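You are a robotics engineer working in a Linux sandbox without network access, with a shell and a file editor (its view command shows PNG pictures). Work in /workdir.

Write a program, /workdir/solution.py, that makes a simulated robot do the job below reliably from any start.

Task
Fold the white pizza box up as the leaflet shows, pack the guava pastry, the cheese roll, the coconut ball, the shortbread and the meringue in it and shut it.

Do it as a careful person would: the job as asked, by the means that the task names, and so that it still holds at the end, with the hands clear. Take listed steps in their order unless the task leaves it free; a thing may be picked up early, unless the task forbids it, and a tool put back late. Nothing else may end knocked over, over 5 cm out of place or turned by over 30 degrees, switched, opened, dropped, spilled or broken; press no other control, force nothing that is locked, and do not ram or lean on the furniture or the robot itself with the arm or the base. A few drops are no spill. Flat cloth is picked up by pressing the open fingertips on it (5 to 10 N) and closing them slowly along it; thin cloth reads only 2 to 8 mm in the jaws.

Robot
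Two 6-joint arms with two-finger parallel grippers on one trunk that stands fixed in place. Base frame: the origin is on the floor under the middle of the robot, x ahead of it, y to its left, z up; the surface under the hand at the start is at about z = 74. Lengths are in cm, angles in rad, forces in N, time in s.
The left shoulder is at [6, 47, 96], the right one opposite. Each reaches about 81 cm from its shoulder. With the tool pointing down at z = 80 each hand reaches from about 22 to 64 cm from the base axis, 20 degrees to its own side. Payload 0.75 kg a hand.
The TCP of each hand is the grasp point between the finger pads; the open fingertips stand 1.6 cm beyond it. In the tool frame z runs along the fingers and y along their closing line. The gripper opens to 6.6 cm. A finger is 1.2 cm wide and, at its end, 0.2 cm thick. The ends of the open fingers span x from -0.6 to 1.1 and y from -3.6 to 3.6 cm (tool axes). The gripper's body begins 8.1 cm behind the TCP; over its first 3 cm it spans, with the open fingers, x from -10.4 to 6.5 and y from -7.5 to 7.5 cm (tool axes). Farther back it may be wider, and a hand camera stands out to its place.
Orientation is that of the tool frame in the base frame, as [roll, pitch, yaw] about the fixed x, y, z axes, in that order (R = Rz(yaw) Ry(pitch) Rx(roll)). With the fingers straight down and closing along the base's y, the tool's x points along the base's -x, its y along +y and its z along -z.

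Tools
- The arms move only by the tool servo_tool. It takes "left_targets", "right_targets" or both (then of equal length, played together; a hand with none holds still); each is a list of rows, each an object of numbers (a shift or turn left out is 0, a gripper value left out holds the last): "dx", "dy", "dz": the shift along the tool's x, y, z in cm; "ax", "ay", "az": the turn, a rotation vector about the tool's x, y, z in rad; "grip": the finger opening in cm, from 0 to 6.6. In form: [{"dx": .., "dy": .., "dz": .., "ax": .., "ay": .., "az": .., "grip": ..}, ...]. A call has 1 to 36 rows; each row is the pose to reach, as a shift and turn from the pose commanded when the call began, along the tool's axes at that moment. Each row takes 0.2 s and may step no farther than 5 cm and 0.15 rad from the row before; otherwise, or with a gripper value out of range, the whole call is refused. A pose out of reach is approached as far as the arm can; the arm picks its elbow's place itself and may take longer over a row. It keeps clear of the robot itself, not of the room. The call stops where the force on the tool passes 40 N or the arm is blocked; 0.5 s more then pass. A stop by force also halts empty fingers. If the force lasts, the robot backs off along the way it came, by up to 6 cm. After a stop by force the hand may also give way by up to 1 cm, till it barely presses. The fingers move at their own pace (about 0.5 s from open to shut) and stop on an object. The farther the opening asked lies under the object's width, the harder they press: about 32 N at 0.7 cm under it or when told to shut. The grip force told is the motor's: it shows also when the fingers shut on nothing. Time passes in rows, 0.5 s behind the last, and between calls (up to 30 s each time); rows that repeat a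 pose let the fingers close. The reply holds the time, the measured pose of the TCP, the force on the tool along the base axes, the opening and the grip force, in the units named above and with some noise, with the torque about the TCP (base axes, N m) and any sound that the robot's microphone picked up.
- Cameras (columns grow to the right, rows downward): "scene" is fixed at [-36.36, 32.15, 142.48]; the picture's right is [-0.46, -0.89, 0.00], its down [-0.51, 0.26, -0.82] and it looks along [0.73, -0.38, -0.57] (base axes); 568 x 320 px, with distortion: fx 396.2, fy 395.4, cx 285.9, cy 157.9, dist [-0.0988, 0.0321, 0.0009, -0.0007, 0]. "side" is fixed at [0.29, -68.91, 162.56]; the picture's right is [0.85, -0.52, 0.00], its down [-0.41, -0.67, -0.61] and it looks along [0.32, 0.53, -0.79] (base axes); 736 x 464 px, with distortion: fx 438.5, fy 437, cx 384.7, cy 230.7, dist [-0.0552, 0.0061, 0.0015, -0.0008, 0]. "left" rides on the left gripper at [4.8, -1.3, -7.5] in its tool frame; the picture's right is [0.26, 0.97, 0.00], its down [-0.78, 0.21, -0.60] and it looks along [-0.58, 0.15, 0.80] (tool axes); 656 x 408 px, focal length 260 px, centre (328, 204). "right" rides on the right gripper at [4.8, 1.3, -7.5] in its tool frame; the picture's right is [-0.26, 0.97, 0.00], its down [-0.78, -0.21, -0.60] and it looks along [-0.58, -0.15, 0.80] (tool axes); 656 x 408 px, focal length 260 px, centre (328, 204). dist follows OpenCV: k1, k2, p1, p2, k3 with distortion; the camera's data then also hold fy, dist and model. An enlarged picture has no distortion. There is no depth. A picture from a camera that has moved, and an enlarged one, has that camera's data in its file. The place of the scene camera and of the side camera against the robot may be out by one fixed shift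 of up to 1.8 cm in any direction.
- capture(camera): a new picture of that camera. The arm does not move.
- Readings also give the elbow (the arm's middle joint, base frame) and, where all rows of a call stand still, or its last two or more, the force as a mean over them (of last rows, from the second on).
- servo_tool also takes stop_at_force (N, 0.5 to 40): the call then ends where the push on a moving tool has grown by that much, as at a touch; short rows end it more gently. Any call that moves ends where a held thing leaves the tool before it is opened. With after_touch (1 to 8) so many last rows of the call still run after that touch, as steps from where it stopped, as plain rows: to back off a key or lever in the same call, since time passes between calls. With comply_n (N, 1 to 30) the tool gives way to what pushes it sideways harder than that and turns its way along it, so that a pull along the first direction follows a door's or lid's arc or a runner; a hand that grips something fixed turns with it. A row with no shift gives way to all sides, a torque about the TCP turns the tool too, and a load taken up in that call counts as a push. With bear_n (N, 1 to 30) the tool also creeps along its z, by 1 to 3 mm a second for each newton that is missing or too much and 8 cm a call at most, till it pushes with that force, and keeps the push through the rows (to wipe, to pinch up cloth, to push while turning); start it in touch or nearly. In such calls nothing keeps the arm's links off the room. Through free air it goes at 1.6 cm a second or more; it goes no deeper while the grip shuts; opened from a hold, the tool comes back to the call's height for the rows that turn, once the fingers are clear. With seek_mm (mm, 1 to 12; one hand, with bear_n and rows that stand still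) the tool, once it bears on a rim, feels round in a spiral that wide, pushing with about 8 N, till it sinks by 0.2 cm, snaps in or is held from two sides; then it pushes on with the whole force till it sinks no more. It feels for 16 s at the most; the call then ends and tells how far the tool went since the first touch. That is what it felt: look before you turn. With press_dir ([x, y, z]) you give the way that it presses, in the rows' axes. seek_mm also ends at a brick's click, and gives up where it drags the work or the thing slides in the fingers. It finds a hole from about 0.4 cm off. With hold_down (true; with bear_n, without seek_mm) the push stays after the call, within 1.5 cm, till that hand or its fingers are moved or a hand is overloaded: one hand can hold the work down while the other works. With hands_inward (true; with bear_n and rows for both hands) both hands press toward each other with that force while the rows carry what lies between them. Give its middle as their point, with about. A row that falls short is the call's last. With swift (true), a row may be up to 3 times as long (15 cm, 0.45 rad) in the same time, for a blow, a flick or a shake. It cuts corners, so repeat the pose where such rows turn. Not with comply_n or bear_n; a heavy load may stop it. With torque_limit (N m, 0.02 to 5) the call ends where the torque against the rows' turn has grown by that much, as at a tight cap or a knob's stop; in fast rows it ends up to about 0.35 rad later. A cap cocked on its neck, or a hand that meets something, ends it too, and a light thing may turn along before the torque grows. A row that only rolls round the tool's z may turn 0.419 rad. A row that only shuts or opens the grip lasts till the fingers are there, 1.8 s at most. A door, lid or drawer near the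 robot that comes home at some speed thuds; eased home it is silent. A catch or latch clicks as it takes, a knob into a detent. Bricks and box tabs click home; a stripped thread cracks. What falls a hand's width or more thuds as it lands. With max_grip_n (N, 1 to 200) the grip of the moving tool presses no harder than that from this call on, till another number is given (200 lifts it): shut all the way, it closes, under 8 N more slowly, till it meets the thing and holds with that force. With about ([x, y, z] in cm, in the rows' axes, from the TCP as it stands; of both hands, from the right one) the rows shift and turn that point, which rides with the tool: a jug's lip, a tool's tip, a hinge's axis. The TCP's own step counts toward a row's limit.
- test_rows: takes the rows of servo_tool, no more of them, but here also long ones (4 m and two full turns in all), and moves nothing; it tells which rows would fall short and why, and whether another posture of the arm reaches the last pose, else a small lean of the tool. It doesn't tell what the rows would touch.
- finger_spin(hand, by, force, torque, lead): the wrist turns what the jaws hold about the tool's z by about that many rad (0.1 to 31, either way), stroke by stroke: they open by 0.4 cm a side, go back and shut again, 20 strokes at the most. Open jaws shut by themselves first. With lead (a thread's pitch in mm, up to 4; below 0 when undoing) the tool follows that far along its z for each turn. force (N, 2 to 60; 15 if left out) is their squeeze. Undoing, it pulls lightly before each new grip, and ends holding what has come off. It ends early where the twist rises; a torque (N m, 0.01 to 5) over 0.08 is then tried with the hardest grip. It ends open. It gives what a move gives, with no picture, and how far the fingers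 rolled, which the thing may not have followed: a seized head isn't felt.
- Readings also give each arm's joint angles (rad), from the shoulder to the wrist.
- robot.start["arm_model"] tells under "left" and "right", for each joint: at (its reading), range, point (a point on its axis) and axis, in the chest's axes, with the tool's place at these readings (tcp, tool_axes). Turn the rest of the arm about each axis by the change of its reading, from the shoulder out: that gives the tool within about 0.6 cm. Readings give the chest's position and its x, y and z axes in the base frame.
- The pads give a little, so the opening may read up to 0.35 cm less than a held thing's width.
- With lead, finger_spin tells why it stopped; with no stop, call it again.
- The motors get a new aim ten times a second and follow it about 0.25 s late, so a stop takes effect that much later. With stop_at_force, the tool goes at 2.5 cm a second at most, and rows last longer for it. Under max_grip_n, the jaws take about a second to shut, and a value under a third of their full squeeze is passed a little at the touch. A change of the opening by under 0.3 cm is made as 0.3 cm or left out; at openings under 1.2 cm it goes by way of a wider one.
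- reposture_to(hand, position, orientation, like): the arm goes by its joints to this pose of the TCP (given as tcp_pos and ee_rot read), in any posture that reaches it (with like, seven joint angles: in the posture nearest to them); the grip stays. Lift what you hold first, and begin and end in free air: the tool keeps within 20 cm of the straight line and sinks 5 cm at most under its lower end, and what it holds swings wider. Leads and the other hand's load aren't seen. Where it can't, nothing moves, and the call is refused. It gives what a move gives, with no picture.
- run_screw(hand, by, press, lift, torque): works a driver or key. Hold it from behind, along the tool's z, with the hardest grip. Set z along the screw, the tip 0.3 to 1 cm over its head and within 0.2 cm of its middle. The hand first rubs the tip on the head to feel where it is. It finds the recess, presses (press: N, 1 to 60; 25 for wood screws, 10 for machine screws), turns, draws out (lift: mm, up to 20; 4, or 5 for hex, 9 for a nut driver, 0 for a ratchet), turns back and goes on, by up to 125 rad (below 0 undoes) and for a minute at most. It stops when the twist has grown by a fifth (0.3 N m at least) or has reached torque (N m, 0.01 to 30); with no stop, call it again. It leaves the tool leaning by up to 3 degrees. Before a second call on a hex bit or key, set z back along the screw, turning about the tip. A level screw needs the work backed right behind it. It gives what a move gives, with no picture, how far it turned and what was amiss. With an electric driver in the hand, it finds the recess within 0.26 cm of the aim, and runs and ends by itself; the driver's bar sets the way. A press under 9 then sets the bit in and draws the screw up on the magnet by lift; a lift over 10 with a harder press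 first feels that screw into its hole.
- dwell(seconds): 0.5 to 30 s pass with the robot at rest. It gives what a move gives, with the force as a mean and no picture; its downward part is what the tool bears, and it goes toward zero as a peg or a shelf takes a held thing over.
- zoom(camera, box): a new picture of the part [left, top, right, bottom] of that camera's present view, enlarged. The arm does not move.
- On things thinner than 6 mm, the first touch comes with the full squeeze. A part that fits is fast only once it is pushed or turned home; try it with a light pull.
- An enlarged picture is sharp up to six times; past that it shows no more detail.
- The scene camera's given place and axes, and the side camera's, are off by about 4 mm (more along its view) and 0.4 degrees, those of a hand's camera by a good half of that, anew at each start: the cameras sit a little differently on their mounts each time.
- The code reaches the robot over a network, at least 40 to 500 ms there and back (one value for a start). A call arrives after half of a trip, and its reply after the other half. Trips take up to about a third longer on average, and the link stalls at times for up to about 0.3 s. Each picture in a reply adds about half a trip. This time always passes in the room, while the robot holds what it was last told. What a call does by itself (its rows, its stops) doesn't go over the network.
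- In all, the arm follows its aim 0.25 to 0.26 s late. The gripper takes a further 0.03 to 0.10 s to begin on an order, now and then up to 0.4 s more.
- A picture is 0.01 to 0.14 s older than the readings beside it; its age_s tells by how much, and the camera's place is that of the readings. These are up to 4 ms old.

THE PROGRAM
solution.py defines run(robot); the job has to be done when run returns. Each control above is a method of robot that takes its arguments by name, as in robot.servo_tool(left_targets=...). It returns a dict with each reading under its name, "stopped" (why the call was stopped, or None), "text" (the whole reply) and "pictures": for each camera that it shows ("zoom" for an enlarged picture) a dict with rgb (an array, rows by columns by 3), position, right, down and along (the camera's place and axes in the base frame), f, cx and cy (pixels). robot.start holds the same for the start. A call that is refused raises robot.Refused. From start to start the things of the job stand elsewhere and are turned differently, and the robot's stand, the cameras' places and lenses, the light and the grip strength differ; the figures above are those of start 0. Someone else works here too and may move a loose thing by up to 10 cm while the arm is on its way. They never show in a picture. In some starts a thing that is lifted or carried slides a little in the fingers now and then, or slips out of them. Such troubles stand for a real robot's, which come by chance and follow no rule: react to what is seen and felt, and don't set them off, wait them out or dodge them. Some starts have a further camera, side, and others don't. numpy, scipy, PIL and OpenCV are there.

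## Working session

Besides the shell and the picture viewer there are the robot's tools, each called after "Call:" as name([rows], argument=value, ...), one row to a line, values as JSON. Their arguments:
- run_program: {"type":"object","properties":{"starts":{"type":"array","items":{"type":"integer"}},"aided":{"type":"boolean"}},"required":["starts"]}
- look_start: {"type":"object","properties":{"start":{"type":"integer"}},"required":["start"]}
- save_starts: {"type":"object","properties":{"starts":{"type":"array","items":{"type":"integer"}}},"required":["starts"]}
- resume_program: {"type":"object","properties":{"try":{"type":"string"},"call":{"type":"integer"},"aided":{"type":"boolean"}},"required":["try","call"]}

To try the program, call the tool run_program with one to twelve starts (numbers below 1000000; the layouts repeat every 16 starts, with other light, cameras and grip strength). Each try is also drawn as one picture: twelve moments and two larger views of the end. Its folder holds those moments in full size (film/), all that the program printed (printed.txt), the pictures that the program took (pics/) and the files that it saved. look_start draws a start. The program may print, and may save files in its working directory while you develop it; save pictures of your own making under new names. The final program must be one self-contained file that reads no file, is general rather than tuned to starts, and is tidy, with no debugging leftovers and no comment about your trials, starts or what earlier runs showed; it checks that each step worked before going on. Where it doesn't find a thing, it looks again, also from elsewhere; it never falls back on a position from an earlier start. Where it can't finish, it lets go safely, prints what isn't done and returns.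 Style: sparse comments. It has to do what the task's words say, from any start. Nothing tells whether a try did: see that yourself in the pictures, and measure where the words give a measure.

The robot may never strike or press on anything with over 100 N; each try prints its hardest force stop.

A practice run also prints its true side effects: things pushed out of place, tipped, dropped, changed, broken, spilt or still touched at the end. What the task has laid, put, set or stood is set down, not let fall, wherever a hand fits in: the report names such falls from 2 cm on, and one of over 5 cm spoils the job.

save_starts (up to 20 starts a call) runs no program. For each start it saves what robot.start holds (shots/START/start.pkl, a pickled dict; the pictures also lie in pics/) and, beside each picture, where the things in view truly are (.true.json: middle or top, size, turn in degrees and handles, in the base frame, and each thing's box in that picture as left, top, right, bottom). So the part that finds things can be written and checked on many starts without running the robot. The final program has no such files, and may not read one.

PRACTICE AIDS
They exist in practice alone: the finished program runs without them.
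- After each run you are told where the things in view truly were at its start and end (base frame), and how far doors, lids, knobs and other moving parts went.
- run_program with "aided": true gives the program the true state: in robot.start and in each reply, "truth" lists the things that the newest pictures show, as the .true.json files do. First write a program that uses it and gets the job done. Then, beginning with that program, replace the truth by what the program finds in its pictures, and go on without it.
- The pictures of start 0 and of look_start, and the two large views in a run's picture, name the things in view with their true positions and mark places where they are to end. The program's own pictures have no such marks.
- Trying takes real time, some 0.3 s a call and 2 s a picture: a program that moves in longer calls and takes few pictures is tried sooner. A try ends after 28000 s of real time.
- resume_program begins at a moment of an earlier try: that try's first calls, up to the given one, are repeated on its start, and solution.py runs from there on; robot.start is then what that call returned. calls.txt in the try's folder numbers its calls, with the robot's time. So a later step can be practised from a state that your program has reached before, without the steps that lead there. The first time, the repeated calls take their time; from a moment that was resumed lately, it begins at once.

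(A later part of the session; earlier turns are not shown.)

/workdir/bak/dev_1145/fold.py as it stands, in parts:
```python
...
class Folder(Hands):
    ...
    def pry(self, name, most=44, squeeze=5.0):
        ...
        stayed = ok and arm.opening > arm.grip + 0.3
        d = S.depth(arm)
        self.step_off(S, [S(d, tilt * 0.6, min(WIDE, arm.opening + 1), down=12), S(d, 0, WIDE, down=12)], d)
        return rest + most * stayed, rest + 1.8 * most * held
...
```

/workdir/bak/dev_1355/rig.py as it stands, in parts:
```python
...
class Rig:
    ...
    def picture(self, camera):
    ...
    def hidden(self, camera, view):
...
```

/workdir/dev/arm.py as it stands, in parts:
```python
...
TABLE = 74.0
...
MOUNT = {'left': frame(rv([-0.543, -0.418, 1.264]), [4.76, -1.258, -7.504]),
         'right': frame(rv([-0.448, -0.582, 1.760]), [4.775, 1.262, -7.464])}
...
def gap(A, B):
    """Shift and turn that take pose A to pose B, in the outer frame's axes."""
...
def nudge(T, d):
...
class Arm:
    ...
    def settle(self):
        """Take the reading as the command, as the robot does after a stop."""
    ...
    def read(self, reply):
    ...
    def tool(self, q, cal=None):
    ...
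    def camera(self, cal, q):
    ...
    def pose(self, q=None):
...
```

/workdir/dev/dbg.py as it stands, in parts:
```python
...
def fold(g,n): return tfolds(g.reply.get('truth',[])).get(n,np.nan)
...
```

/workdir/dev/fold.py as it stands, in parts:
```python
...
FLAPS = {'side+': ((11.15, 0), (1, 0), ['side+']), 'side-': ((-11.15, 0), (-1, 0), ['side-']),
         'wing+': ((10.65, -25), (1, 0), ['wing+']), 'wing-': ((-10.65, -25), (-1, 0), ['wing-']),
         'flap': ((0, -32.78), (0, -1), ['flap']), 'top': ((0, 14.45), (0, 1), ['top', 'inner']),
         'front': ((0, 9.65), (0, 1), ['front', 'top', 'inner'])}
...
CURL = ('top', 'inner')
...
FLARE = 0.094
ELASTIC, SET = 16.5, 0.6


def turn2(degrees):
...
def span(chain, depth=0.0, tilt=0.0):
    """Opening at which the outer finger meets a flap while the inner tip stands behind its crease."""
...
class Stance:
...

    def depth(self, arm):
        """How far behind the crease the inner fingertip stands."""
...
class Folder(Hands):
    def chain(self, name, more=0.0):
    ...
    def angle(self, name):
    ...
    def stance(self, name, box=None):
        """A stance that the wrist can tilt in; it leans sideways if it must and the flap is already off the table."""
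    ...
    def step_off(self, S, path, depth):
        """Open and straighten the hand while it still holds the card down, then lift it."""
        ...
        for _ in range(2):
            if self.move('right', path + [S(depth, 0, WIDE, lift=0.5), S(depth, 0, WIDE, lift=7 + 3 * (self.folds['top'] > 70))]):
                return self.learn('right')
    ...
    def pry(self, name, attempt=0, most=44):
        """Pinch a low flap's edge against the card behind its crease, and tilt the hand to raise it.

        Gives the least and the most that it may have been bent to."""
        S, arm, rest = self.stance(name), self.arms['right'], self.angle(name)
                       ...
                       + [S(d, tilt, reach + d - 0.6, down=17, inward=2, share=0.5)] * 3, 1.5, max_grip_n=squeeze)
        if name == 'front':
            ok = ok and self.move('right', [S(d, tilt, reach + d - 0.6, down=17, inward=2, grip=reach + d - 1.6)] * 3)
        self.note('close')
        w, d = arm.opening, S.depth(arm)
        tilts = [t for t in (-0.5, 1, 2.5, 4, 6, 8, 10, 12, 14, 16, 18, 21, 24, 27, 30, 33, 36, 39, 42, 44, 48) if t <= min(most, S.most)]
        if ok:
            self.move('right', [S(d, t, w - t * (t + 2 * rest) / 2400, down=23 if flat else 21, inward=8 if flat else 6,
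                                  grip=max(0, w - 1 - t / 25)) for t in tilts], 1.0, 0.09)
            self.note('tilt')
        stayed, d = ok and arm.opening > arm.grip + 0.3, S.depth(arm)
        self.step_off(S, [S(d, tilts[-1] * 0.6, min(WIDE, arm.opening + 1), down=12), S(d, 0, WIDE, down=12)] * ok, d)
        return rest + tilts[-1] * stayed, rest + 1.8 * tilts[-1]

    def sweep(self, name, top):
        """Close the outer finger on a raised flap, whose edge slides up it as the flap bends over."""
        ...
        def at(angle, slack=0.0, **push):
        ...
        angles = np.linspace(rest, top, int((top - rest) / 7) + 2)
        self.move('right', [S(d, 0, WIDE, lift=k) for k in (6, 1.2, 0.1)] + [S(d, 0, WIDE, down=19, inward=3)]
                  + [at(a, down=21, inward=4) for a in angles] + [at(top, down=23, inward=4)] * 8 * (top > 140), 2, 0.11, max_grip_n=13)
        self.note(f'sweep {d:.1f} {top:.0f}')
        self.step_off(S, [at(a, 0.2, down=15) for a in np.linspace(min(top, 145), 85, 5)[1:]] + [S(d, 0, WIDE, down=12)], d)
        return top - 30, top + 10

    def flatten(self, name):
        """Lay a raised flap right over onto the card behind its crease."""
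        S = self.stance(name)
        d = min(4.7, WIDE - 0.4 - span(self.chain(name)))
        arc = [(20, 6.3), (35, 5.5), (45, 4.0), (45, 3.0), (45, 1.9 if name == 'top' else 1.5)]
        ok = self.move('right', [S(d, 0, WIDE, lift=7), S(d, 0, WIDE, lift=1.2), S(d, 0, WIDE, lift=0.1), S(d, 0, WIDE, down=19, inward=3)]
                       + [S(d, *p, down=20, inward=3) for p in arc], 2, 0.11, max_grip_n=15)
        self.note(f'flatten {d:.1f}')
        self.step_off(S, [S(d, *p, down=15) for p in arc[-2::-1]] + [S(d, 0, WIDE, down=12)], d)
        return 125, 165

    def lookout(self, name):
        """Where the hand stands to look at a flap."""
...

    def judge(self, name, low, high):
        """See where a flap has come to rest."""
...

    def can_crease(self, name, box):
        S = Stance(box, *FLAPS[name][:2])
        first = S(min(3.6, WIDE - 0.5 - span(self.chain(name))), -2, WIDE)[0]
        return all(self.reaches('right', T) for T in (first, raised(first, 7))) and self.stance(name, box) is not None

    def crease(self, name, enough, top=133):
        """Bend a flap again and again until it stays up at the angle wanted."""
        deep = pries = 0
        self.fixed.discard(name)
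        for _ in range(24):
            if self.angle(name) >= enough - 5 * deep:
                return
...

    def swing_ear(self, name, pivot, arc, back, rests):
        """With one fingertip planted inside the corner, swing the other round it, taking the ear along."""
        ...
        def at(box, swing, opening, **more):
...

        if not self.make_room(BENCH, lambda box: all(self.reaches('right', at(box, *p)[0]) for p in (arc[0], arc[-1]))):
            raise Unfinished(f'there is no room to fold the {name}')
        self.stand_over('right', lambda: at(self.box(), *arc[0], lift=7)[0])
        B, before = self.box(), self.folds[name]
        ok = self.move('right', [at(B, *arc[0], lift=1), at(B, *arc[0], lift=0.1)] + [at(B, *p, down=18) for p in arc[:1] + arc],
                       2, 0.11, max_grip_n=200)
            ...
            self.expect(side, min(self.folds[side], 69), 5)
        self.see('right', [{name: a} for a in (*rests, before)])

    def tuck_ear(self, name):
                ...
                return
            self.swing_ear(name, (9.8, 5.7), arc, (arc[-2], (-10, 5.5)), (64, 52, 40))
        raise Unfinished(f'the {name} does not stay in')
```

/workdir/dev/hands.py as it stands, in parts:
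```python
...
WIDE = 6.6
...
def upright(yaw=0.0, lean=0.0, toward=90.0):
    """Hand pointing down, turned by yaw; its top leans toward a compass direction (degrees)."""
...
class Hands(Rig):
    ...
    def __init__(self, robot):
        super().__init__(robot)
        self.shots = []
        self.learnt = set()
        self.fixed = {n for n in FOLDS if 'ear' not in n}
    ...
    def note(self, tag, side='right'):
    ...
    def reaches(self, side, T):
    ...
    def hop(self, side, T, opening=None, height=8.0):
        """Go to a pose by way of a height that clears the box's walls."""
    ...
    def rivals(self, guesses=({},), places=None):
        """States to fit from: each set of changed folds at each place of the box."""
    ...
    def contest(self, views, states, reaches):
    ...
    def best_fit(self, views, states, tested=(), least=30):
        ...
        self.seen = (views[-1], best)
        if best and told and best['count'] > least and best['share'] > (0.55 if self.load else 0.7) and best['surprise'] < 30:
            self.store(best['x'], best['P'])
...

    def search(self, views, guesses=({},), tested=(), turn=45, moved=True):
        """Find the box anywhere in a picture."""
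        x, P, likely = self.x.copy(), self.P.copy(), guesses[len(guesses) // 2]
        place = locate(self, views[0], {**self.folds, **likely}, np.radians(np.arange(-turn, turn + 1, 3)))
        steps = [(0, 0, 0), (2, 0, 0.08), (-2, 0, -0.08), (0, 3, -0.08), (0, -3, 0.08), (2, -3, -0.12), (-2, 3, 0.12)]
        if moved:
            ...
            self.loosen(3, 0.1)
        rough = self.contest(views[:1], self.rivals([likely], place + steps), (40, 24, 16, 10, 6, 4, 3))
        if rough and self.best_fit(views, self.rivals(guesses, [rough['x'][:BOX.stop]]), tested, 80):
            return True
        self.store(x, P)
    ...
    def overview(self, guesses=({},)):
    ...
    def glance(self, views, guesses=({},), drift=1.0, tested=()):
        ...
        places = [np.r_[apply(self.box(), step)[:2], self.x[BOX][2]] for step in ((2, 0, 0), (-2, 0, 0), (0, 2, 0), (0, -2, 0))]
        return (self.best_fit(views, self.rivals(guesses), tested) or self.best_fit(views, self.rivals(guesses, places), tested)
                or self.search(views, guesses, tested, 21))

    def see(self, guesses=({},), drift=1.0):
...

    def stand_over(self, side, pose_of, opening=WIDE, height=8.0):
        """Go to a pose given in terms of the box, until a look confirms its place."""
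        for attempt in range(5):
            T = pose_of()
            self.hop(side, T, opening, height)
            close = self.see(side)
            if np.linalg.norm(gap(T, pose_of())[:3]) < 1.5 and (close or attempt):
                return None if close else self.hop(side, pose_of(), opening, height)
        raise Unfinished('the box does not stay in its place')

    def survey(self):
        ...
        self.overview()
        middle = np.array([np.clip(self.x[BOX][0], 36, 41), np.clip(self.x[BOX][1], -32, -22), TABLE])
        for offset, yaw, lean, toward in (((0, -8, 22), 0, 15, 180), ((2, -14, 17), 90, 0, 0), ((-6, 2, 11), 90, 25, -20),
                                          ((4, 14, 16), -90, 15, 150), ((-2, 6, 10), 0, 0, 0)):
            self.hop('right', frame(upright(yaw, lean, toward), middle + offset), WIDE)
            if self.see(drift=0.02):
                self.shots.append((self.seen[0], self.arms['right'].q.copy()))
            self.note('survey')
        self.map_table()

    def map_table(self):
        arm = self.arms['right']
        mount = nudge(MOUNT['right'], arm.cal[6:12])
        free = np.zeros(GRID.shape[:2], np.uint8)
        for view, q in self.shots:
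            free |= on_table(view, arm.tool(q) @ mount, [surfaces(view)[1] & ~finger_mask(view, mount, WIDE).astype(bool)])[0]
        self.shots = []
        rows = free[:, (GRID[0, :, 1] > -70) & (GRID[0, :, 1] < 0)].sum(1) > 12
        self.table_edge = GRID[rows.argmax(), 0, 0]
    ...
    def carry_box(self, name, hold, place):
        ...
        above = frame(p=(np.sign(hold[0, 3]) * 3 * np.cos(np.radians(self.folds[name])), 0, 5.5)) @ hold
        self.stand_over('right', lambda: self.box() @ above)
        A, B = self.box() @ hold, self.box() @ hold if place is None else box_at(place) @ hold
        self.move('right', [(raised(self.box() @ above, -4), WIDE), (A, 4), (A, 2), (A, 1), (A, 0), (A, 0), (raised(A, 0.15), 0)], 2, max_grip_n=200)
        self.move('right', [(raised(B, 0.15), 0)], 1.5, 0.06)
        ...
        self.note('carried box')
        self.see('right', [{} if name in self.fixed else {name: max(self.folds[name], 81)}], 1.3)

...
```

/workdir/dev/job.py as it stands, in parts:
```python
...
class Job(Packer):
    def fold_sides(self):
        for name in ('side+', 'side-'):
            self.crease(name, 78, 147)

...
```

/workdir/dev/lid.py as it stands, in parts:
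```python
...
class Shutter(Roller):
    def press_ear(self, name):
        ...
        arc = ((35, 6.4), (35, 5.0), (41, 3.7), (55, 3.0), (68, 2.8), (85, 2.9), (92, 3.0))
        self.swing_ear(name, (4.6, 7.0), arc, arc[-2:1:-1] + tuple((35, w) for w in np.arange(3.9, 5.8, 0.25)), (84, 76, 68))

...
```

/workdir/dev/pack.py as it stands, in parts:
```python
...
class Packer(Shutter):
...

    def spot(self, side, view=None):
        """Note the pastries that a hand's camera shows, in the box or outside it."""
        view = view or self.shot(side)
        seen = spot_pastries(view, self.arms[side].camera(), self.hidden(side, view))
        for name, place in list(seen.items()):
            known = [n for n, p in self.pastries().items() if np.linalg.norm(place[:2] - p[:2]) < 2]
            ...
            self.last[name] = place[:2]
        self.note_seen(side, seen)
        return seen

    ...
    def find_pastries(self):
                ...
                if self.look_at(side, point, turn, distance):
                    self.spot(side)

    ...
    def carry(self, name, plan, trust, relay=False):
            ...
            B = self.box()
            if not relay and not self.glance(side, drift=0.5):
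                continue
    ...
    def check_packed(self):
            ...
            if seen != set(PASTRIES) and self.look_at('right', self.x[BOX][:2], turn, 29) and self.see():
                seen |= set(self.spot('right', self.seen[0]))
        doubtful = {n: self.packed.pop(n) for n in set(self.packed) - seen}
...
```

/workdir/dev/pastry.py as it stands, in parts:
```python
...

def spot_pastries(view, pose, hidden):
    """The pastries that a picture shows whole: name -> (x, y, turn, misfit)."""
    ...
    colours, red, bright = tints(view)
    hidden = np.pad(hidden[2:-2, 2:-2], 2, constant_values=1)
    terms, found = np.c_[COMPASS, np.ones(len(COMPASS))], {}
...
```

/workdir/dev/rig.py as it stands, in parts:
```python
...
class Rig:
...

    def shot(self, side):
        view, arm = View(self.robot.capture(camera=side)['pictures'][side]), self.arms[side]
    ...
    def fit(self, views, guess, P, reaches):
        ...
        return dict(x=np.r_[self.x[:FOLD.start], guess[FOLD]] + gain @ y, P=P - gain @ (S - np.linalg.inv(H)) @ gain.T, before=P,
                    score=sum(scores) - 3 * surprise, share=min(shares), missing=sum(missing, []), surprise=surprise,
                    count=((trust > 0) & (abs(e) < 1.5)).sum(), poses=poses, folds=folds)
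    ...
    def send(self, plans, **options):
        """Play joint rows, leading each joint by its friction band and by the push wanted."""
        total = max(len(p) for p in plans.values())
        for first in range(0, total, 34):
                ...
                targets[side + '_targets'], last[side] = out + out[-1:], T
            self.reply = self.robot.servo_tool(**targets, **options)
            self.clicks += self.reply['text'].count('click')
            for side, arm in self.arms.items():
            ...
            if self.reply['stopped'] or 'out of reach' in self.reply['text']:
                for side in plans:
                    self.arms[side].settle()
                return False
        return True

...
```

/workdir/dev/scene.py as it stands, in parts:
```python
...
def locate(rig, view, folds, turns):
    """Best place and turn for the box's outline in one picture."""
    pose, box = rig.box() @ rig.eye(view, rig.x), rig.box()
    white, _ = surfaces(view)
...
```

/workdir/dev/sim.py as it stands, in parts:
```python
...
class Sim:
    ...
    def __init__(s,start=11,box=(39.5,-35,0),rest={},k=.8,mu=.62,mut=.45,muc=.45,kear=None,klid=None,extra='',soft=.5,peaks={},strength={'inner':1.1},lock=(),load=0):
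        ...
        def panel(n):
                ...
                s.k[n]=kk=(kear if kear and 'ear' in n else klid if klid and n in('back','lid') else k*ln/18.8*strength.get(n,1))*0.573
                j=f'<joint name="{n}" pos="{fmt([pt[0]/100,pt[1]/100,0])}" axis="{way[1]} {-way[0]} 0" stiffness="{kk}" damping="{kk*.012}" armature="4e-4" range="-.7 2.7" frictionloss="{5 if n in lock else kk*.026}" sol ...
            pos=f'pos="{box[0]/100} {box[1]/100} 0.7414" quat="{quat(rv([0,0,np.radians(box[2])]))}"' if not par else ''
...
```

```bash
cd /workdir
python3 - <<'E'
from ed import sub
sub('rig.py','''            self.reply = self.robot.servo_tool(**targets, **options)
''','''            holds = {s: [(a.aim, a.grip, a.push)] * 2 for s, a in self.arms.items() if s not in plans and a.push.any()}
            self.reply = self.robot.servo_tool(**targets, **options)
''')
sub('rig.py','''                for side in plans:
                    self.arms[side].settle()
                return False
''','''                for side in self.arms if self.reply['stopped'] else plans:
                    self.arms[side].settle()
                if holds and 'held thing left' in self.reply['text']:
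                    self.send(holds)
                return False
''')
sub('rig.py','''        """Play joint rows, leading each joint by its friction band and by the push wanted."""
''','''        """Play joint rows, leading each joint by its friction band and by the push wanted. A stop relaxes both arms."""
''')
sub('hands.py','''    def search(self, views, guesses=({},), tested=(), turn=45, moved=True):
        """Find the box anywhere in a picture."""
        x, P, likely = self.x.copy(), self.P.copy(), guesses[len(guesses) // 2]
        place = locate(self, views[0], {**self.folds, **likely}, np.radians(np.arange(-turn, turn + 1, 3)))
''','''    def fit_among(self, places, views, guesses, tested, least):
        """Settle the box's place first, and then its folds."""
        rough = self.contest(views[:1], self.rivals([guesses[len(guesses) // 2]], places), (40, 24, 16, 10, 6, 4, 3))
        return bool(rough) and self.best_fit(views, self.rivals(guesses, [rough['x'][:BOX.stop]]), tested, least)

    def search(self, views, guesses=({},), tested=(), turn=45, moved=True):
        """Find the box anywhere in a picture."""
        x, P = self.x.copy(), self.P.copy()
        place = locate(self, views[0], {**self.folds, **guesses[len(guesses) // 2]}, np.radians(np.arange(-turn, turn + 1, 3)))
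''')
sub('hands.py','''        rough = self.contest(views[:1], self.rivals([likely], place + steps), (40, 24, 16, 10, 6, 4, 3))
        if rough and self.best_fit(views, self.rivals(guesses, [rough['x'][:BOX.stop]]), tested, 80):
''','''        if self.fit_among(place + steps, views, guesses, tested, 80):
''')
sub('hands.py','''self.best_fit(views, self.rivals(guesses, places), tested)
''','''self.fit_among(places, views, guesses, tested, 30)
''')
sub('hands.py','''    def stand_over(self, side, pose_of, opening=WIDE, height=8.0):
        """Go to a pose given in terms of the box, until a look confirms its place."""
        for attempt in range(5):
            T = pose_of()
            self.hop(side, T, opening, height)
            close = self.see(side)
            if np.linalg.norm(gap(T, pose_of())[:3]) < 1.5 and (close or attempt):
                return None if close else self.hop(side, pose_of(), opening, height)
''','''    def facing(self, point, yaw, height=19.0):
        """A stand from which the right hand's camera looks obliquely at a point of the box."""
        way = rv(UP * np.radians(yaw))[:, 0]
        return self.box() @ frame(upright(yaw, 10, yaw + 180), np.array([*point, height]) - 7 * way)

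    def inspect(self, stands, guesses, tested=(), least=1, height=8.0):
        """Look from one stand after another, until the pictures together tell the tested folds."""
        views = []
        for T in stands:
            if self.reaches('right', T):
                self.hop('right', T, WIDE, height)
                views.append(self.shot('right'))
                if len(views) >= least and self.glance(views, guesses, 1.3, tested):
                    return
        if not (views and self.glance(views, guesses, 0.1)):
            self.overview(guesses)

    def stand_over(self, pose_of, height=8.0):
        """Bring the right hand to a pose given in terms of the box, until a look confirms its place."""
        for attempt in range(5):
            T = pose_of()
            self.hop('right', T, WIDE, height)
            close = self.see()
            if np.linalg.norm(gap(T, pose_of())[:3]) < 1.5 and (close or attempt):
                return None if close else self.hop('right', pose_of(), WIDE, height)
''')
for f in ('hands.py','fold.py','roll.py','lid.py'):
    sub(f,"stand_over('right', ","stand_over(",None)
sub('hands.py',"self.see('right', [{} if","self.see([{} if")
sub('hands.py','''            if self.see(drift=0.02):
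                self.shots.append((self.seen[0], self.arms['right'].q.copy()))
            self.note('survey')
        self.map_table()

    def map_table(self):
        arm = self.arms['right']
        mount = nudge(MOUNT['right'], arm.cal[6:12])
        free = np.zeros(GRID.shape[:2], np.uint8)
        for view, q in self.shots:
            free |= on_table(view, arm.tool(q) @ mount, [surfaces(view)[1] & ~finger_mask(view, mount, WIDE).astype(bool)])[0]
        self.shots = []
''','''            self.see(drift=0.02)
            views.append(self.seen[0])
            self.note('survey')
        self.map_table(views)

    def map_table(self, views):
        free = np.zeros(GRID.shape[:2], np.uint8)
        for view in views:
            free |= on_table(view, self.camera(view), [surfaces(view)[1] & (view.hidden == 0)])[0]
''')
sub('hands.py','''        middle = np.array([np.clip(self.x[BOX][0], 36, 41), np.clip(self.x[BOX][1], -32, -22), TABLE])
''','''        middle, views = np.array([np.clip(self.x[BOX][0], 36, 41), np.clip(self.x[BOX][1], -32, -22), TABLE]), []
''')
sub('hands.py','''        self.shots = []
        self.learnt''','''        self.learnt''')
sub('rig.py','''    def shot(self, side):''','''    def camera(self, view):
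        return self.box() @ self.eye(view, self.x)

    def shot(self, side):''')
sub('scene.py',"pose, box = rig.box() @ rig.eye(view, rig.x), rig.box()","pose, box = rig.camera(view), rig.box()")
sub('pack.py','''    def spot(self, side, view=None):
        """Note the pastries that a hand's camera shows, in the box or outside it."""
        view = view or self.shot(side)
        seen = spot_pastries(view, self.arms[side].camera(), self.hidden(side, view))
''','''    def spot(self, view):
        """Note the pastries that a picture shows, in the box or outside it."""
        seen = spot_pastries(view, self.camera(view))
''')
sub('pack.py',"self.note_seen(side, seen)\n        return","self.note_seen(view.side, seen)\n        return")
sub('pack.py',"self.spot(side)","self.spot(self.shot(side))",3)
sub('pack.py',"self.spot('right', self.seen[0])","self.spot(self.seen[0])")
sub('pack.py',"self.glance(side, drift=0.5)","self.glance([self.shot(side)], drift=0.5)")
sub('pastry.py',"def spot_pastries(view, pose, hidden):","def spot_pastries(view, pose):")
sub('pastry.py',"np.pad(hidden[2:-2","np.pad(view.hidden[2:-2")
E
(time python3 exp/ev3.py fear,bear,side) 2>&1 | cut -c1-150
```

```text
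bear 45 ok 20 ok&wrong 0 err50/90 [2.2 6.1] share5/50 [0.76 0.88] t 0.58
fear 30 ok 21 ok&wrong 0 err50/90 [0.4 5.4] share5/50 [0.73 0.81] t 0.75
side 77 ok 74 ok&wrong 0 err50/90 [0.7 1.9] share5/50 [0.8  0.92] t 0.7
32@59 NO s0.91 n143 pos0.2 bear+=0!-2
32@63 NO s0.85 n143 pos0.3 bear+=0!-2
32@84 NO s0.74 n231 pos0.1 fear-=0!-3
34@35 NO s0.76 n25 pos1.0 side+=91!78
34@52 NO s1.00 n108 pos0.2 bear+=0!-1
34@57 NO s0.98 n196 pos0.5 bear+=0!-1
34@61 NO s0.84 n145 pos0.1 bear+=0!-1
34@65 NO s0.84 n135 pos0.4 bear+=0!-1
34@97 NO s0.74 n247 pos0.2 fear-=0!-4
35@51 ok s0.95 n179 pos0.6 side-=53!53
35@55 NO s0.85 n150 pos0.4 bear+=0!-7
35@59 NO s0.96 n130 pos0.5 side+=52!82 bear+=0!-7
36@60 NO s0.96 n186 pos0.4 bear+=0!-4
36@64 NO s0.88 n183 pos0.5 bear+=0!-4
36@69 NO s0.87 n141 pos0.2 bear+=0!-4
37@56 NO s0.84 n130 pos0.1 fear+=36!-18
37@60 NO s0.84 n115 pos0.1 fear+=36!-18
37@81 NO s0.67 n232 pos0.3 bear-=67!66
38@58 NO s0.96 n203 pos0.2 bear+=0!-6
38@62 NO s0.88 n160 pos0.1 bear+=0!-6
38@67 NO s0.90 n137 pos0.1 bear+=0!-6
38@86 NO s0.82 n284 pos0.4 fear-=0!0
39@56 NO s0.81 n123 pos0.1 bear+=0!-3
39@60 NO s0.86 n140 pos0.1 bear+=0!-3
39@75 NO s0.74 n226 pos0.3 fear-=0!-1
41@39 NO s0.59 n84 pos0.6 side+=82!75
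41@61 NO s0.84 n160 pos0.0 bear+=0!-5
41@65 NO s0.87 n144 pos0.1 bear+=0!-5
41@92 NO s0.73 n254 pos0.1 fear-=0!-5
44@56 NO s0.99 n197 pos0.2 bear+=0!-6
44@60 NO s0.89 n157 pos0.3 bear+=0!-6
44@64 NO s0.93 n89 pos0.5 bear+=0!-6
44@79 NO s0.69 n226 pos0.1 fear-=0!-1
45@39 NO s0.34 n28 pos1.5 side+=91!65
46@57 NO s0.37 n93 pos2.0 bear+=0!-5
46@62 NO s0.88 n134 pos0.3 bear+=0!-5
46@77 NO s0.78 n256 pos0.1 fear-=0!-7
46@309 NO s0.99 n263 pos0.1 bear+=72!65

real	1m8.359s
user	2m7.975s
sys	0m2.623s
```

```bash
cd /workdir; python3 - <<'E'
from ed import sub
sub('rig.py',"share=min(shares)","share=np.mean(shares)")
sub('hands.py',"(0.55 if self.load else 0.7)","(0.55 if self.load else 0.66)")
s=open('dev/fold.py').read()
a=s.index('    def flatten(self'); b=s.index('    def lookout(self')
s=s[:a]+'''    def flatten(self, name):
        """Lay a raised flap right over onto the card behind its crease."""
        S, arc = self.stance(name), FOLDING[name.strip('+-')]
        d = min(4.7, WIDE - 0.4 - span(self.chain(name)))
        path = [S(d, *p, down=20, inward=3) for p in arc]
        self.move('right', [S(d, 0, WIDE, lift=7), S(d, 0, WIDE, lift=1.2), S(d, 0, WIDE, lift=0.1), S(d, 0, WIDE, down=19, inward=3)]
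                  + path, 2, 0.11, max_grip_n=15)
        self.note(f'flatten {d:.1f}')
        self.step_off(S, [S(d, *p, down=15) for p in arc[-2::-1]] + [S(d, 0, WIDE, down=12)], d)

'''+s[b:]
a=s.index('    def judge(self'); b=s.index('    def can_crease(self')
s=s[:a]+'''    def curls(self, *eased):
        """The top and inner folds as they are, the more bent of the two eased by these amounts."""
        curl = max(CURL, key=self.folds.get)
        return [{**{n: self.folds[n] for n in CURL}, curl: self.folds[curl] - k} for k in eased]

    def judge(self, name):
        """See where a flap has come to rest."""
        point, way, _ = FLAPS[name]
        yaw = 0 if way[0] else 90
        stands, angles = [self.lookout(name), self.facing(point, yaw), self.facing(point, yaw + 45)], range(0, 95, 13)
        if name == 'front':
            guesses = [{'front': a, **curl, **{e: max(self.folds[e], 44 + a / 1.6) for e in ('fear+', 'fear-')}}
                       for a in (5, 22, 38, 54) for curl in self.curls(0, 12)]
            return self.inspect([stands[1], stands[0], stands[2]], guesses, ['front'], 2, 11)
        if name.startswith('side') and self.folds[name] > 45:
            for ear in ('fear', 'bear'):
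                self.expect(ear + name[-1], -5, 4)
        guesses = [dict(zip(CURL, pair)) for a in angles for pair in ((a, 0), (0, a))] if name == 'top' else [{name: a} for a in angles]
        self.inspect(stands, guesses, [name], 1, 7)

'''+s[b:]
open('dev/fold.py','w').write(s)
sub('fold.py','''            if name == 'front':
                peaks = self.pry(name, 0, 48 if before < 15 else 42 if before < 24 else 27)
            elif before < 30:
                peaks, pries = self.pry(name, pries), pries + 1
            elif before < 58:
                peaks = self.sweep(name, 133)
            else:
                peaks, deep = self.flatten(name) if name != 'side' + name[-1] else self.sweep(name, top), deep + 1
            self.note('up')
            self.judge(name, *np.maximum(before, SET * (np.array(peaks) - ELASTIC)))
''','''            if name == 'front':
                self.pry(name, 0, 48 if before < 15 else 42 if before < 24 else 27)
            elif before < 30:
                self.pry(name, pries)
                pries += 1
            elif before < 58 or name.strip('+-') not in FOLDING:
                self.sweep(name, 133 if before < 58 else 147)
            else:
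                self.flatten(name)
            deep += before >= 58
            self.note('up')
            self.judge(name)
''')
sub('fold.py',"def crease(self, name, enough, top=133):","def crease(self, name, enough, leniency=5):")
sub('fold.py',"enough - 5 * deep","enough - leniency * deep")
sub('fold.py',"self.fixed.discard(name)\n","self.fixed -= set(FLAPS[name][2])\n")
sub('fold.py',"        return top - 30, top + 10\n","")
sub('fold.py','''        return rest + tilts[-1] * stayed, rest + 1.8 * tilts[-1]
''','')
sub('fold.py','''        stayed, d = ok and arm.opening > arm.grip + 0.3, S.depth(arm)
''','''        d = S.depth(arm)
''')
sub('fold.py','''and tilt the hand to raise it.

        Gives the least and the most that it may have been bent to."""''','''and tilt the hand to raise it."""''')
sub('fold.py',"ELASTIC, SET = 16.5, 0.6\n","""# (tilt, opening) on the way to laying a flap right over
FOLDING = {'top': ((20, 6.3), (35, 5.5), (45, 4.0), (45, 3.0), (45, 1.9)),
           'wing': ((20, 6.3), (30, 5.2), (30, 4.0), (27, 3.1), (18, 2.6), (9, 2.4), (4, 2.3))}
""")
sub('fold.py',"self.see('right', [{name: a} for a in (*rests, before)])",
 "corner = (9.5 * sx, 9.5 * sy)\n        self.inspect([self.arms['right'].pose(self.arms['right'].aim), self.facing(corner, 90 * sy), self.facing(corner, 45 * sy)],\n                     [{name: a} for a in range(0, 95, 18)], [name])")
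sub('fold.py',"def swing_ear(self, name, pivot, arc, back, rests):","def swing_ear(self, name, pivot, arc, back):")
sub('fold.py',", (-10, 5.5)), (64, 52, 40))",", (-10, 5.5)))")
sub('fold.py',"B, before = self.box(), self.folds[name]\n","B = self.box()\n")
sub('fold.py',"for p in (arc[0], arc[-1]))):","for p in arc)):")
sub('lid.py',", (84, 76, 68))",")")
sub('job.py',"self.crease(name, 78, 147)","self.crease(name, 78)")
sub('sim.py','range="-.7 2.7"','range="-.7 3.2"')
E
grep -n "flat\b" dev/fold.py; grep -h "sweep\|flatten\|^up\|^tilt" runs/051_start{36,41,46}/log.txt | grep "wing\|flap" | sed 's/ box([^)]*)//; s/ \(side\|fear\|bear\|top\|inner\|front\)[+-]\?=[-0-9]*//g; s/ t[0-9]* / /' | cut -c1-130 | head -70
```

```text
71:        arm, flat, best = self.arms['right'], self.angle(name) < 9 and name != 'front', None
72:        for lean, half_turns in [(k, n) for k in ((0,) if flat else (0, -12, 12, -20, 20)) for n in (0, 1)]:
81:            if S.most >= (15 if flat else 51) and (best is None or S.most > best.most + 3):
101:        flat = rest < 4 and name != 'front'
102:        tilt = -(2.3, 2.8, 2.0, 3.2)[attempt % 4] if flat else -1.2
103:        squeeze = ((11.5, 10, 12.5)[attempt % 3] if flat else 10 if rest < 9 else 7.5) - 2.5 * (name == 'top' and attempt < 2)
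114:            self.move('right', [S(d, t, w - t * (t + 2 * rest) / 2400, down=23 if flat else 21, inward=8 if flat else 6,
tilt      #286 r (-11.8 -26.1 3.6) (-8.6 -26.1 0.4) e(0.1 0.4 -0.2) F(-11 2 16) w4.59/4 wing-=66
up        #287 r (-15.3 -26.4 10.3) (-8.7 -26.4 10.3) e(-0.1 0.1 0.0) F(-0 1 -4) w6.60/0 wing-=34
sweep 2.9 133 #290 r (-9.0 -24.5 1.7) (-7.7 -24.5 0.2) e(-0.0 0.5 -0.2) F(-12 4 20) w1.98/0 wing-=137
up        #291 r (-14.3 -25.2 10.2) (-7.7 -25.1 10.2) e(-0.0 -0.1 -0.1) F(-1 -0 -4) w6.57/0 wing-=71
flatten 4.7 #294 r (-7.2 -24.6 1.5) (-6.0 -24.6 0.2) e(-0.1 0.4 -0.1) F(-11 3 18) w1.76/0 wing-=159
up        #295 r (-12.5 -24.8 10.3) (-5.9 -24.9 10.3) e(0.0 0.1 0.0) F(-0 -1 -5) w6.60/0 wing-=35
tilt      #301 r (8.4 -25.0 0.1) (13.8 -25.0 2.1) e(-0.1 -0.0 -0.3) F(12 -2 21) w5.69/9 wing+=35 wing-=36
up        #302 r (8.4 -25.1 9.9) (15.0 -25.1 9.8) e(-0.1 -0.1 -0.5) F(0 0 -4) w6.58/0 wing+=13 wing-=36
tilt      #308 r (11.2 -26.4 3.4) (8.2 -26.4 0.4) e(-0.1 0.1 -0.4) F(8 -3 18) w4.32/6 wing+=86 wing-=36
up        #309 r (14.7 -26.3 10.0) (8.1 -26.4 10.1) e(-0.1 0.2 -0.3) F(1 0 -4) w6.60/0 wing+=43 wing-=36
sweep 3.4 133 #313 r (8.7 -25.1 2.0) (7.1 -25.0 0.2) e(-0.2 -0.1 -0.3) F(-0 -5 22) w2.33/0 wing+=137 wing-=36
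up        #314 r (13.8 -25.0 10.1) (7.2 -25.1 10.2) e(-0.1 -0.0 -0.2) F(0 -0 -4) w6.60/0 wing+=72 wing-=36
flatten 4.7 #317 r (7.0 -24.8 1.3) (6.0 -24.8 0.2) e(0.1 0.2 -0.3) F(5 -3 17) w1.45/0 wing+=164 wing-=36
up        #318 r (12.5 -24.7 10.3) (6.1 -24.8 10.3) e(0.1 0.2 -0.1) F(-1 0 -4) w6.42/0 wing+=83 wing-=36
tilt      #326 r (0.1 -30.2 0.3) (0.1 -33.7 3.7) e(0.1 0.5 -0.3) F(-6 -8 21) w4.86/8 flap=70 wing+=83 wing-=36
up        #327 r (-0.1 -30.3 10.0) (-0.1 -36.9 9.9) e(-0.1 -0.0 -0.3) F(-1 0 -4) w6.60/0 flap=33 wing+=83 wing-=36
sweep 3.0 133 #330 r (0.2 -29.2 0.2) (0.2 -30.7 1.8) e(0.2 0.5 -0.2) F(-5 -6 18) w2.13/0 flap=137 wing+=83 wing-=36
up        #331 r (0.1 -29.6 10.2) (0.1 -36.2 10.2) e(0.1 0.2 -0.1) F(-0 -0 -4) w6.60/0 flap=72 wing+=83 wing-=36
flatten 4.7 #334 r (0.1 -27.9 0.2) (0.0 -29.1 1.4) e(0.1 0.1 -0.1) F(-4 -5 16) w1.63/0 flap=162 wing+=83 wing-=36
up        #335 r (0.0 -27.9 10.4) (-0.0 -34.5 10.4) e(0.0 0.2 0.1) F(0 0 -4) w6.58/0 flap=35 wing+=83 wing-=36
sweep 3.6 133 #349 r (0.1 -28.6 0.2) (0.1 -30.4 2.1) e(0.1 0.5 -0.2) F(-4 -6 20) w2.56/0 flap=29 wing+=83 wing-=36
up        #350 r (0.2 -29.3 10.4) (0.2 -35.9 10.4) e(0.2 -0.1 0.1) F(-1 0 -3) w6.58/0 flap=28 wing+=83 wing-=36
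sweep 3.6 133 #364 r (0.2 -28.5 0.2) (0.2 -30.2 2.1) e(0.2 0.6 -0.3) F(-7 -4 21) w2.49/0 flap=27 wing+=83 wing-=36
up        #365 r (-0.0 -29.2 10.3) (-0.0 -35.8 10.2) e(-0.0 0.0 -0.0) F(0 1 -5) w6.60/0 flap=26 wing+=83 wing-=36
sweep 3.0 133 #368 r (0.2 -29.4 0.3) (0.2 -30.8 1.8) e(0.2 0.4 -0.2) F(-8 -4 19) w2.08/0 flap=137 wing+=83 wing-=36
up        #369 r (0.2 -29.7 10.5) (0.2 -36.3 10.5) e(0.2 0.1 0.2) F(-2 0 -5) w6.55/0 flap=62 wing+=83 wing-=36
flatten 4.7 #372 r (0.1 -27.8 0.2) (0.1 -28.8 1.2) e(0.1 0.2 -0.2) F(-1 -5 12) w1.40/0 flap=158 wing+=83 wing-=36
up        #373 r (-0.1 -28.1 10.5) (-0.1 -34.7 10.5) e(-0.1 -0.0 0.2) F(-1 0 -4) w6.60/0 flap=76 wing+=83 wing-=36
tilt      #398 r (-10.9 -24.6 2.6) (-8.6 -24.6 0.4) e(0.0 0.0 0.0) F(-0 0 2) w3.24/0 wing-=29 stopped in row 22 (right hand): the 
up        #399 r (-15.1 -24.9 10.6) (-8.6 -25.1 10.7) e(0.1 -0.0 0.4) F(-1 1 -4) w6.56/0 wing-=29
tilt      #403 r (-10.1 -23.4 2.4) (-7.9 -23.3 0.3) e(0.3 0.2 -0.4) F(-7 4 17) w3.04/0 wing-=115
up        #404 r (-14.3 -23.5 10.4) (-7.7 -23.5 10.4) e(0.3 -0.0 0.1) F(1 -0 -4) w6.56/0 wing-=59
sweep 3.6 133 #418 r (-8.7 -25.1 2.1) (-7.0 -25.1 0.2) e(0.0 -0.1 -0.2) F(-7 1 19) w2.48/0 wing-=138
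up        #419 r (-13.6 -24.8 10.4) (-7.0 -24.8 10.5) e(0.0 0.2 0.2) F(-0 1 -4) w6.60/0 wing-=73
flatten 4.7 #433 r (-7.2 -25.1 1.3) (-6.2 -25.1 0.3) e(-0.3 -0.1 -0.1) F(-7 0 20) w1.40/0 wing-=162
up        #434 r (-12.5 -25.1 10.3) (-5.9 -25.2 10.3) e(0.1 -0.1 0.0) F(-1 1 -3) w6.56/0 wing-=35
tilt      #446 r (8.3 -25.5 0.3) (13.4 -25.5 2.5) e(-0.2 -0.5 -0.1) F(9 -3 21) w5.52/10 wing+=39 wing-=35
up        #447 r (8.4 -25.5 10.2) (14.8 -25.5 10.1) e(-0.1 -0.5 -0.1) F(-0 -1 -4) w6.48/0 wing+=15 wing-=35
tilt      #453 r (11.0 -26.5 3.3) (7.9 -26.5 0.4) e(-0.4 -0.0 -0.3) F(5 -1 23) w4.28/6 wing+=91 wing-=35
up        #454 r (14.2 -26.4 10.1) (7.6 -26.5 10.1) e(-0.3 0.1 -0.3) F(-0 1 -4) w6.60/0 wing+=40 wing-=35
sweep 3.2 133 #458 r (8.6 -25.2 2.0) (7.1 -25.2 0.3) e(-0.3 -0.2 -0.3) F(1 -0 19) w2.28/0 wing+=137 wing-=35
up        #459 r (14.2 -25.2 10.5) (7.7 -25.1 10.5) e(0.2 -0.2 0.1) F(1 0 -4) w6.56/0 wing+=72 wing-=35
flatten 4.7 #462 r (6.5 -25.0 1.1) (5.7 -25.0 0.3) e(-0.3 -0.0 -0.3) F(4 1 17) w1.12/0 wing+=82 wing-=35
up        #463 r (12.4 -24.9 10.3) (6.0 -24.9 10.3) e(-0.1 0.1 -0.1) F(-1 -0 -4) w6.44/0 wing+=35 wing-=35
tilt      #469 r (-0.3 -30.8 0.4) (-0.4 -33.6 3.1) e(-0.4 0.4 -0.6) F(-1 -7 14) w3.92/5 flap=51 wing+=35 wing-=35
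up        #470 r (-0.0 -30.9 10.3) (-0.1 -37.5 10.3) e(-0.0 -0.1 0.0) F(0 0 -3) w6.60/0 flap=22 wing+=35 wing-=35
tilt      #478 r (-1.7 -30.0 0.3) (-1.7 -32.4 2.5) e(-0.2 0.7 -0.6) F(-5 -2 16) w3.20/0 flap=111 wing-=35 wing+=35
up        #479 r (-1.4 -30.3 10.4) (-1.4 -36.7 10.4) e(0.1 -0.1 0.1) F(-0 1 -4) w6.40/0 flap=56 wing-=35 wing+=35
sweep 3.6 133 #482 r (-0.1 -29.3 0.4) (-0.1 -30.9 2.1) e(-0.1 -0.1 -0.2) F(-3 -6 20) w2.32/0 flap=137 wing+=35 wing-=35
up        #483 r (0.2 -29.3 10.4) (0.2 -35.9 10.4) e(0.2 -0.1 0.1) F(-1 0 -5) w6.60/0 flap=74 wing+=35 wing-=35
flatten 4.7 #486 r (-0.2 -28.2 0.3) (-0.2 -29.0 1.2) e(-0.2 -0.0 -0.2) F(-5 -5 18) w1.20/0 flap=166 wing-=35 wing+=35
up        #487 r (0.2 -28.2 10.4) (0.2 -34.8 10.4) e(0.2 -0.1 0.1) F(-1 1 -4) w6.56/0 flap=87 wing+=35 wing-=35
tilt      #292 r (-11.1 -24.6 2.9) (-8.4 -24.6 0.4) e(0.5 0.4 -0.7) F(-6 1 6) w3.63/0 wing-=6
up        #293 r (-15.1 -24.6 10.2) (-8.5 -24.6 10.2) e(-0.0 0.4 -0.1) F(-1 0 -4) w6.60/0 wing-=6
tilt      #297 r (-11.7 -23.1 3.7) (-8.2 -23.1 0.4) e(0.1 0.4 -0.1) F(-9 1 17) w4.79/6 wing-=79
up        #298 r (-15.1 -23.4 10.2) (-8.6 -23.4 10.2) e(-0.3 0.1 -0.1) F(-1 1 -5) w6.47/0 wing-=38
sweep 3.1 133 #301 r (-13.3 -24.7 0.4) (-7.2 -24.6 0.3) e(0.0 0.0 0.0) F(3 -1 -0) w6.04/0 wing-=34 stopped in row 16 (right hand):
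up        #303 r (-14.2 -25.2 10.3) (-7.6 -25.2 10.3) e(-0.0 -0.2 0.0) F(-0 0 -4) w6.57/0 wing-=29
flatten 4.7 #306 r (-7.5 -25.0 1.5) (-6.4 -25.0 0.3) e(-0.6 -0.0 -0.1) F(-12 0 20) w1.62/0 wing-=18
up        #307 r (-12.7 -25.2 10.3) (-6.1 -25.2 10.3) e(-0.1 -0.2 0.0) F(-1 0 -4) w6.60/0 wing-=18
tilt      #315 r (-11.3 -26.5 3.2) (-8.4 -26.5 0.4) e(0.2 -0.0 -0.2) F(-9 -0 17) w4.03/5 wing-=92
up        #316 r (-14.9 -26.6 10.3) (-8.3 -26.6 10.3) e(0.2 -0.1 0.0) F(-0 -0 -5) w6.57/0 wing-=45
sweep 3.4 133 #319 r (-8.9 -25.0 2.1) (-7.4 -25.0 0.3) e(-0.2 0.0 -0.2) F(-9 1 17) w2.34/0 wing-=135
up        #320 r (-14.0 -25.1 10.2) (-7.5 -25.1 10.2) e(-0.2 -0.1 -0.1) F(-0 -0 -4) w6.57/0 wing-=68
flatten 4.7 #323 r (-7.1 -25.0 1.3) (-6.1 -25.0 0.3) e(-0.2 0.0 -0.2) F(-9 0 17) w1.35/0 wing-=164
up        #324 r (-12.5 -24.9 10.3) (-5.9 -24.9 10.3) e(0.0 0.1 0.1) F(-1 1 -5) w6.53/0 wing-=82
tilt      #330 r (8.6 -25.1 0.3) (13.6 -25.1 2.8) e(-0.0 -0.1 -0.1) F(8 1 26) w5.58/10 wing+=46 wing-=82
up        #331 r (8.5 -25.1 9.7) (15.1 -25.1 9.5) e(-0.2 -0.1 -0.7) F(-1 0 -4) w6.60/0 wing+=19 wing-=82
tilt      #335 r (7.9 -26.3 0.5) (10.3 -26.4 2.7) e(-0.6 0.1 -0.5) F(4 2 21) w3.27/0 wing+=109 wing-=82
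up        #336 r (7.8 -26.5 10.1) (14.4 -26.5 10.0) e(-0.2 -0.0 -0.3) F(0 -1 -4) w6.60/0 wing+=57 wing-=82
```

```bash
cd /workdir; cat > exp/t17.py <<'E'
import sys; sys.path[:0]=['/workdir/dev']
import dbg,sim,time
from tracing import *
from job import *
import fold
from multiprocessing import Pool
def job(a):
    name,muf,err,rest,arc=a
    if arc: fold.FOLDING['wing']=arc
    s,g=sim.local(Job,muc=.45,mu=muf,box=(41,-20,0),rest={name:rest})
    g.x[BOX]+=[err,0,0]; out=[]; hist=[]
    g.note=lambda tag,side='right':out.append(f'{tag[:4]}:{s.folds()[name]:.0f}')
    g.hop('right',g.lookout(name),WIDE); s.hook=lambda s:hist.append(s.folds()[name])
    g.flatten(name); b=s.boxframe()
    return f'{name} mu{muf} e{err} '+' '.join(out)+f' peak {max(hist):.0f} end {s.folds()[name]:.0f} box {b[0,3]-41:.1f} {s.touch or ""} '+' '.join(f'{h:.0f}' for h in hist[22::4])
if __name__=='__main__':
    arc=eval(sys.argv[1]) if len(sys.argv)>1 else None
    for r in Pool(2).imap(job,[(n,m,e,72,arc) for n in('wing-','wing+') for m in(.62,1.0) for e in(-.3,0,.3)]): print(r,flush=True)
E
python3 exp/t17.py
```

```text
wing- mu0.62 e-0.3 flat:159 peak 160 end 82 box 0.2  72 78 99 118 134 153 158 159 145 121 94 82 82 82 82 82 82 82
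wing- mu0.62 e0 flat:170 peak 170 end 89 box 0.2  72 83 103 127 144 161 170 170 153 131 100 89 89 89 89 89 89 89
wing- mu0.62 e0.3 flat:74 peak 88 end 70 box 1.5  63 63 66 87 85 80 74 73 78 78 70 70 70 70 70 70 70 70
wing- mu1.0 e-0.3 flat:172 peak 172 end 89 box 0.1  72 79 103 131 149 163 172 171 154 132 100 89 89 89 89 89 89 89
wing- mu1.0 e0 flat:174 peak 174 end 90 box 0.1  72 83 107 138 154 167 173 172 157 136 102 90 90 90 90 90 90 90
wing- mu1.0 e0.3 flat:46 peak 72 end 62 box 2.9  63 63 64 55 46 46 44 41 46 62 62 62 62
wing+ mu0.62 e-0.3 flat:177 peak 177 end 92 box -0.2  80 88 97 103 110 139 148 153 159 165 172 176 176 165 159 152 147 126 104 97 92 92 92 92 92 92 92
wing+ mu0.62 e0 flat:176 peak 176 end 93 box -0.1  76 84 93 99 106 136 146 151 157 163 171 176 175 164 157 150 144 122 101 95 93 93 93 93 93 93 93
wing+ mu0.62 e0.3 flat:176 peak 176 end 93 box -0.1  72 79 89 95 102 131 142 148 155 162 170 176 175 162 155 146 141 118 97 93 93 93 93 93 93 93 93
wing+ mu1.0 e-0.3 flat:177 peak 177 end 93 box -0.1  80 88 97 103 110 141 151 156 161 166 173 177 176 167 162 155 150 131 107 101 94 93 93 93 93 93 93
wing+ mu1.0 e0 flat:177 peak 177 end 93 box -0.0  76 84 93 99 106 137 148 153 159 165 172 177 176 166 159 152 147 126 103 97 93 93 93 93 93 93 93
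wing+ mu1.0 e0.3 flat:176 peak 176 end 92 box -0.1  72 79 89 95 102 133 145 150 157 163 171 176 175 164 156 148 143 120 99 94 92 92 92 92 92 92 92
```

```bash
cd /workdir; python3 - <<'E'
from ed import sub
s=open('dev/fold.py').read()
a=s.index('    def flatten(self'); b=s.index('    def lookout(self')
s=s[:a]+'''    def flatten(self, name):
        """Lay a raised flap right over onto the card behind its crease."""
        S = self.stance(name)
        d = min(4.7 if name == 'top' else 5.3, WIDE - 0.2 - span(self.chain(name)))
        arc = [(20, 6.3), (35, 5.5), (45, 4.0), (45, 3.0), (45, 1.9)]
        if name != 'top':
            tips = [turn2(a)[:, 0] * 2.7 + [d + 0.2, 0] for a in (75, 90, 112, 135, 155, 170, 179, 179)]
            arc = [(np.degrees(np.arctan2(z, x)), min(WIDE, np.hypot(x, z) - 0.3)) for x, z in tips]
        self.move('right', S.step_on(d) + [S(d, *p, down=20, inward=3) for p in arc], 2, 0.11, max_grip_n=15)
        self.note(f'flatten {d:.1f}')
        self.step_off(S, [S(d, *p, down=15) for p in arc[-2::-1]] + [S(d, 0, WIDE, down=12)], d)

'''+s[b:]
open('dev/fold.py','w').write(s)
sub('fold.py','''# (tilt, opening) on the way to laying a flap right over
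FOLDING = {'top': ((20, 6.3), (35, 5.5), (45, 4.0), (45, 3.0), (45, 1.9)),
           'wing': ((20, 6.3), (30, 5.2), (30, 4.0), (27, 3.1), (18, 2.6), (9, 2.4), (4, 2.3))}
''','')
sub('fold.py','''    def depth(self, arm):''','''    def step_on(self, depth):
        """Down past the flap's edge with room to spare, then in to the depth and onto the card."""
        return [self(depth - 1, 0, WIDE, lift=7), self(depth - 1, 0, WIDE, lift=1.2), self(depth, 0, WIDE, lift=0.7),
                self(depth, 0, WIDE, lift=0.1), self(depth, 0, WIDE, down=19, inward=3)]

    def depth(self, arm):''')
sub('fold.py','''self.move('right', [S(d, 0, WIDE, lift=k) for k in (6, 1.2, 0.1)] + [S(d, 0, WIDE, down=19, inward=3)]
                  + [at(a, down=21, inward=4) for a in angles] + [at(top, down=23, inward=4)] * 8 * (top > 140), 2, 0.11, max_grip_n=13)''',
'''self.move('right', S.step_on(d) + [at(a, down=21, inward=4) for a in angles] + [at(top, down=23, inward=4)] * 8 * (top > 140),
                  2, 0.11, max_grip_n=13)''')
sub('fold.py','''            elif before < 58 or name.strip('+-') not in FOLDING:
                self.sweep(name, 133 if before < 58 else 147)
            else:
                self.flatten(name)
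            deep += before >= 58
''','''            elif before < (64 if name.startswith('wing') else 58):
                self.sweep(name, 133)
            else:
                self.sweep(name, 147) if name.startswith('side') else self.flatten(name)
                deep += 1
''')
sub('fold.py',"first = S(min(3.6, WIDE - 0.5 - span(self.chain(name))), -2, WIDE)[0]","first = S(min(2.6, WIDE - 0.5 - span(self.chain(name)) - (self.angle(name) >= 30)), -2, WIDE)[0]")
sub('fold.py',"[S(depth, 0, WIDE, lift=0.5), S(depth, 0, WIDE, lift=7 + 3 * (self.folds['top'] > 70))]","[S(depth, 0, WIDE, lift=0.5), S(min(depth, 3.5), 0, WIDE, lift=7 + 3 * (self.folds['top'] > 70))]")
E
sed -i "s/    if arc: fold.FOLDING\['wing'\]=arc//; s/for e in(-.3,0,.3)/for e in(-.4,0,.4)/" exp/t17.py; python3 exp/t17.py
```

```text
wing- mu0.62 e-0.4 flat:177 peak 177 end 92 box 0.2  72 80 95 122 142 162 176 177 177 170 145 115 96 92 92 92 92 92 92
wing- mu0.62 e0 flat:178 peak 178 end 92 box 0.2  75 86 101 131 149 166 177 178 178 171 151 122 98 92 92 92 92 92 92
wing- mu0.62 e0.4 flat:178 peak 178 end 93 box 0.3  77 88 103 134 151 167 177 178 178 171 153 125 99 93 93 93 93 93 93
wing- mu1.0 e-0.4 flat:177 peak 177 end 92 box 0.1  72 80 99 130 148 166 177 177 177 170 150 121 98 92 92 92 92 92 92
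wing- mu1.0 e0 flat:178 peak 178 end 94 box 0.1  75 86 105 138 154 168 177 178 178 172 156 129 101 94 94 94 94 94 94
wing- mu1.0 e0.4 flat:178 peak 178 end 93 box 0.2  77 88 107 140 155 169 177 178 178 173 157 132 102 93 93 93 93 93 93
wing+ mu0.62 e-0.4 flat:179 peak 179 end 94 box -0.2  79 88 93 104 121 144 153 159 166 172 179 179 179 175 167 160 150 140 110 98 94 94 94 94 94 94 94
wing+ mu0.62 e0 flat:179 peak 179 end 94 box -0.1  78 87 92 103 120 143 152 159 167 175 179 179 179 169 159 149 140 110 98 94 94 94 94 94 94 94
wing+ mu0.62 e0.4 flat:179 peak 179 end 94 box -0.1  72 81 86 98 113 138 148 156 165 175 179 179 179 168 156 145 134 105 96 94 94 94 94 94 94 94
wing+ mu1.0 e-0.4 flat:179 peak 179 end 95 box -0.1  80 88 93 104 123 146 154 161 167 172 179 179 179 176 168 161 152 143 113 100 95 95 95 95 95 95 95
wing+ mu1.0 e0 flat:180 peak 180 end 94 box -0.0  78 87 92 103 121 145 153 160 167 176 179 180 179 170 160 151 141 111 99 94 94 94 94 94 94 94
wing+ mu1.0 e0.4 flat:179 peak 179 end 94 box -0.0  72 81 86 98 114 140 149 157 165 175 179 179 179 168 157 146 136 106 96 94 94 94 94 94 94 94
```

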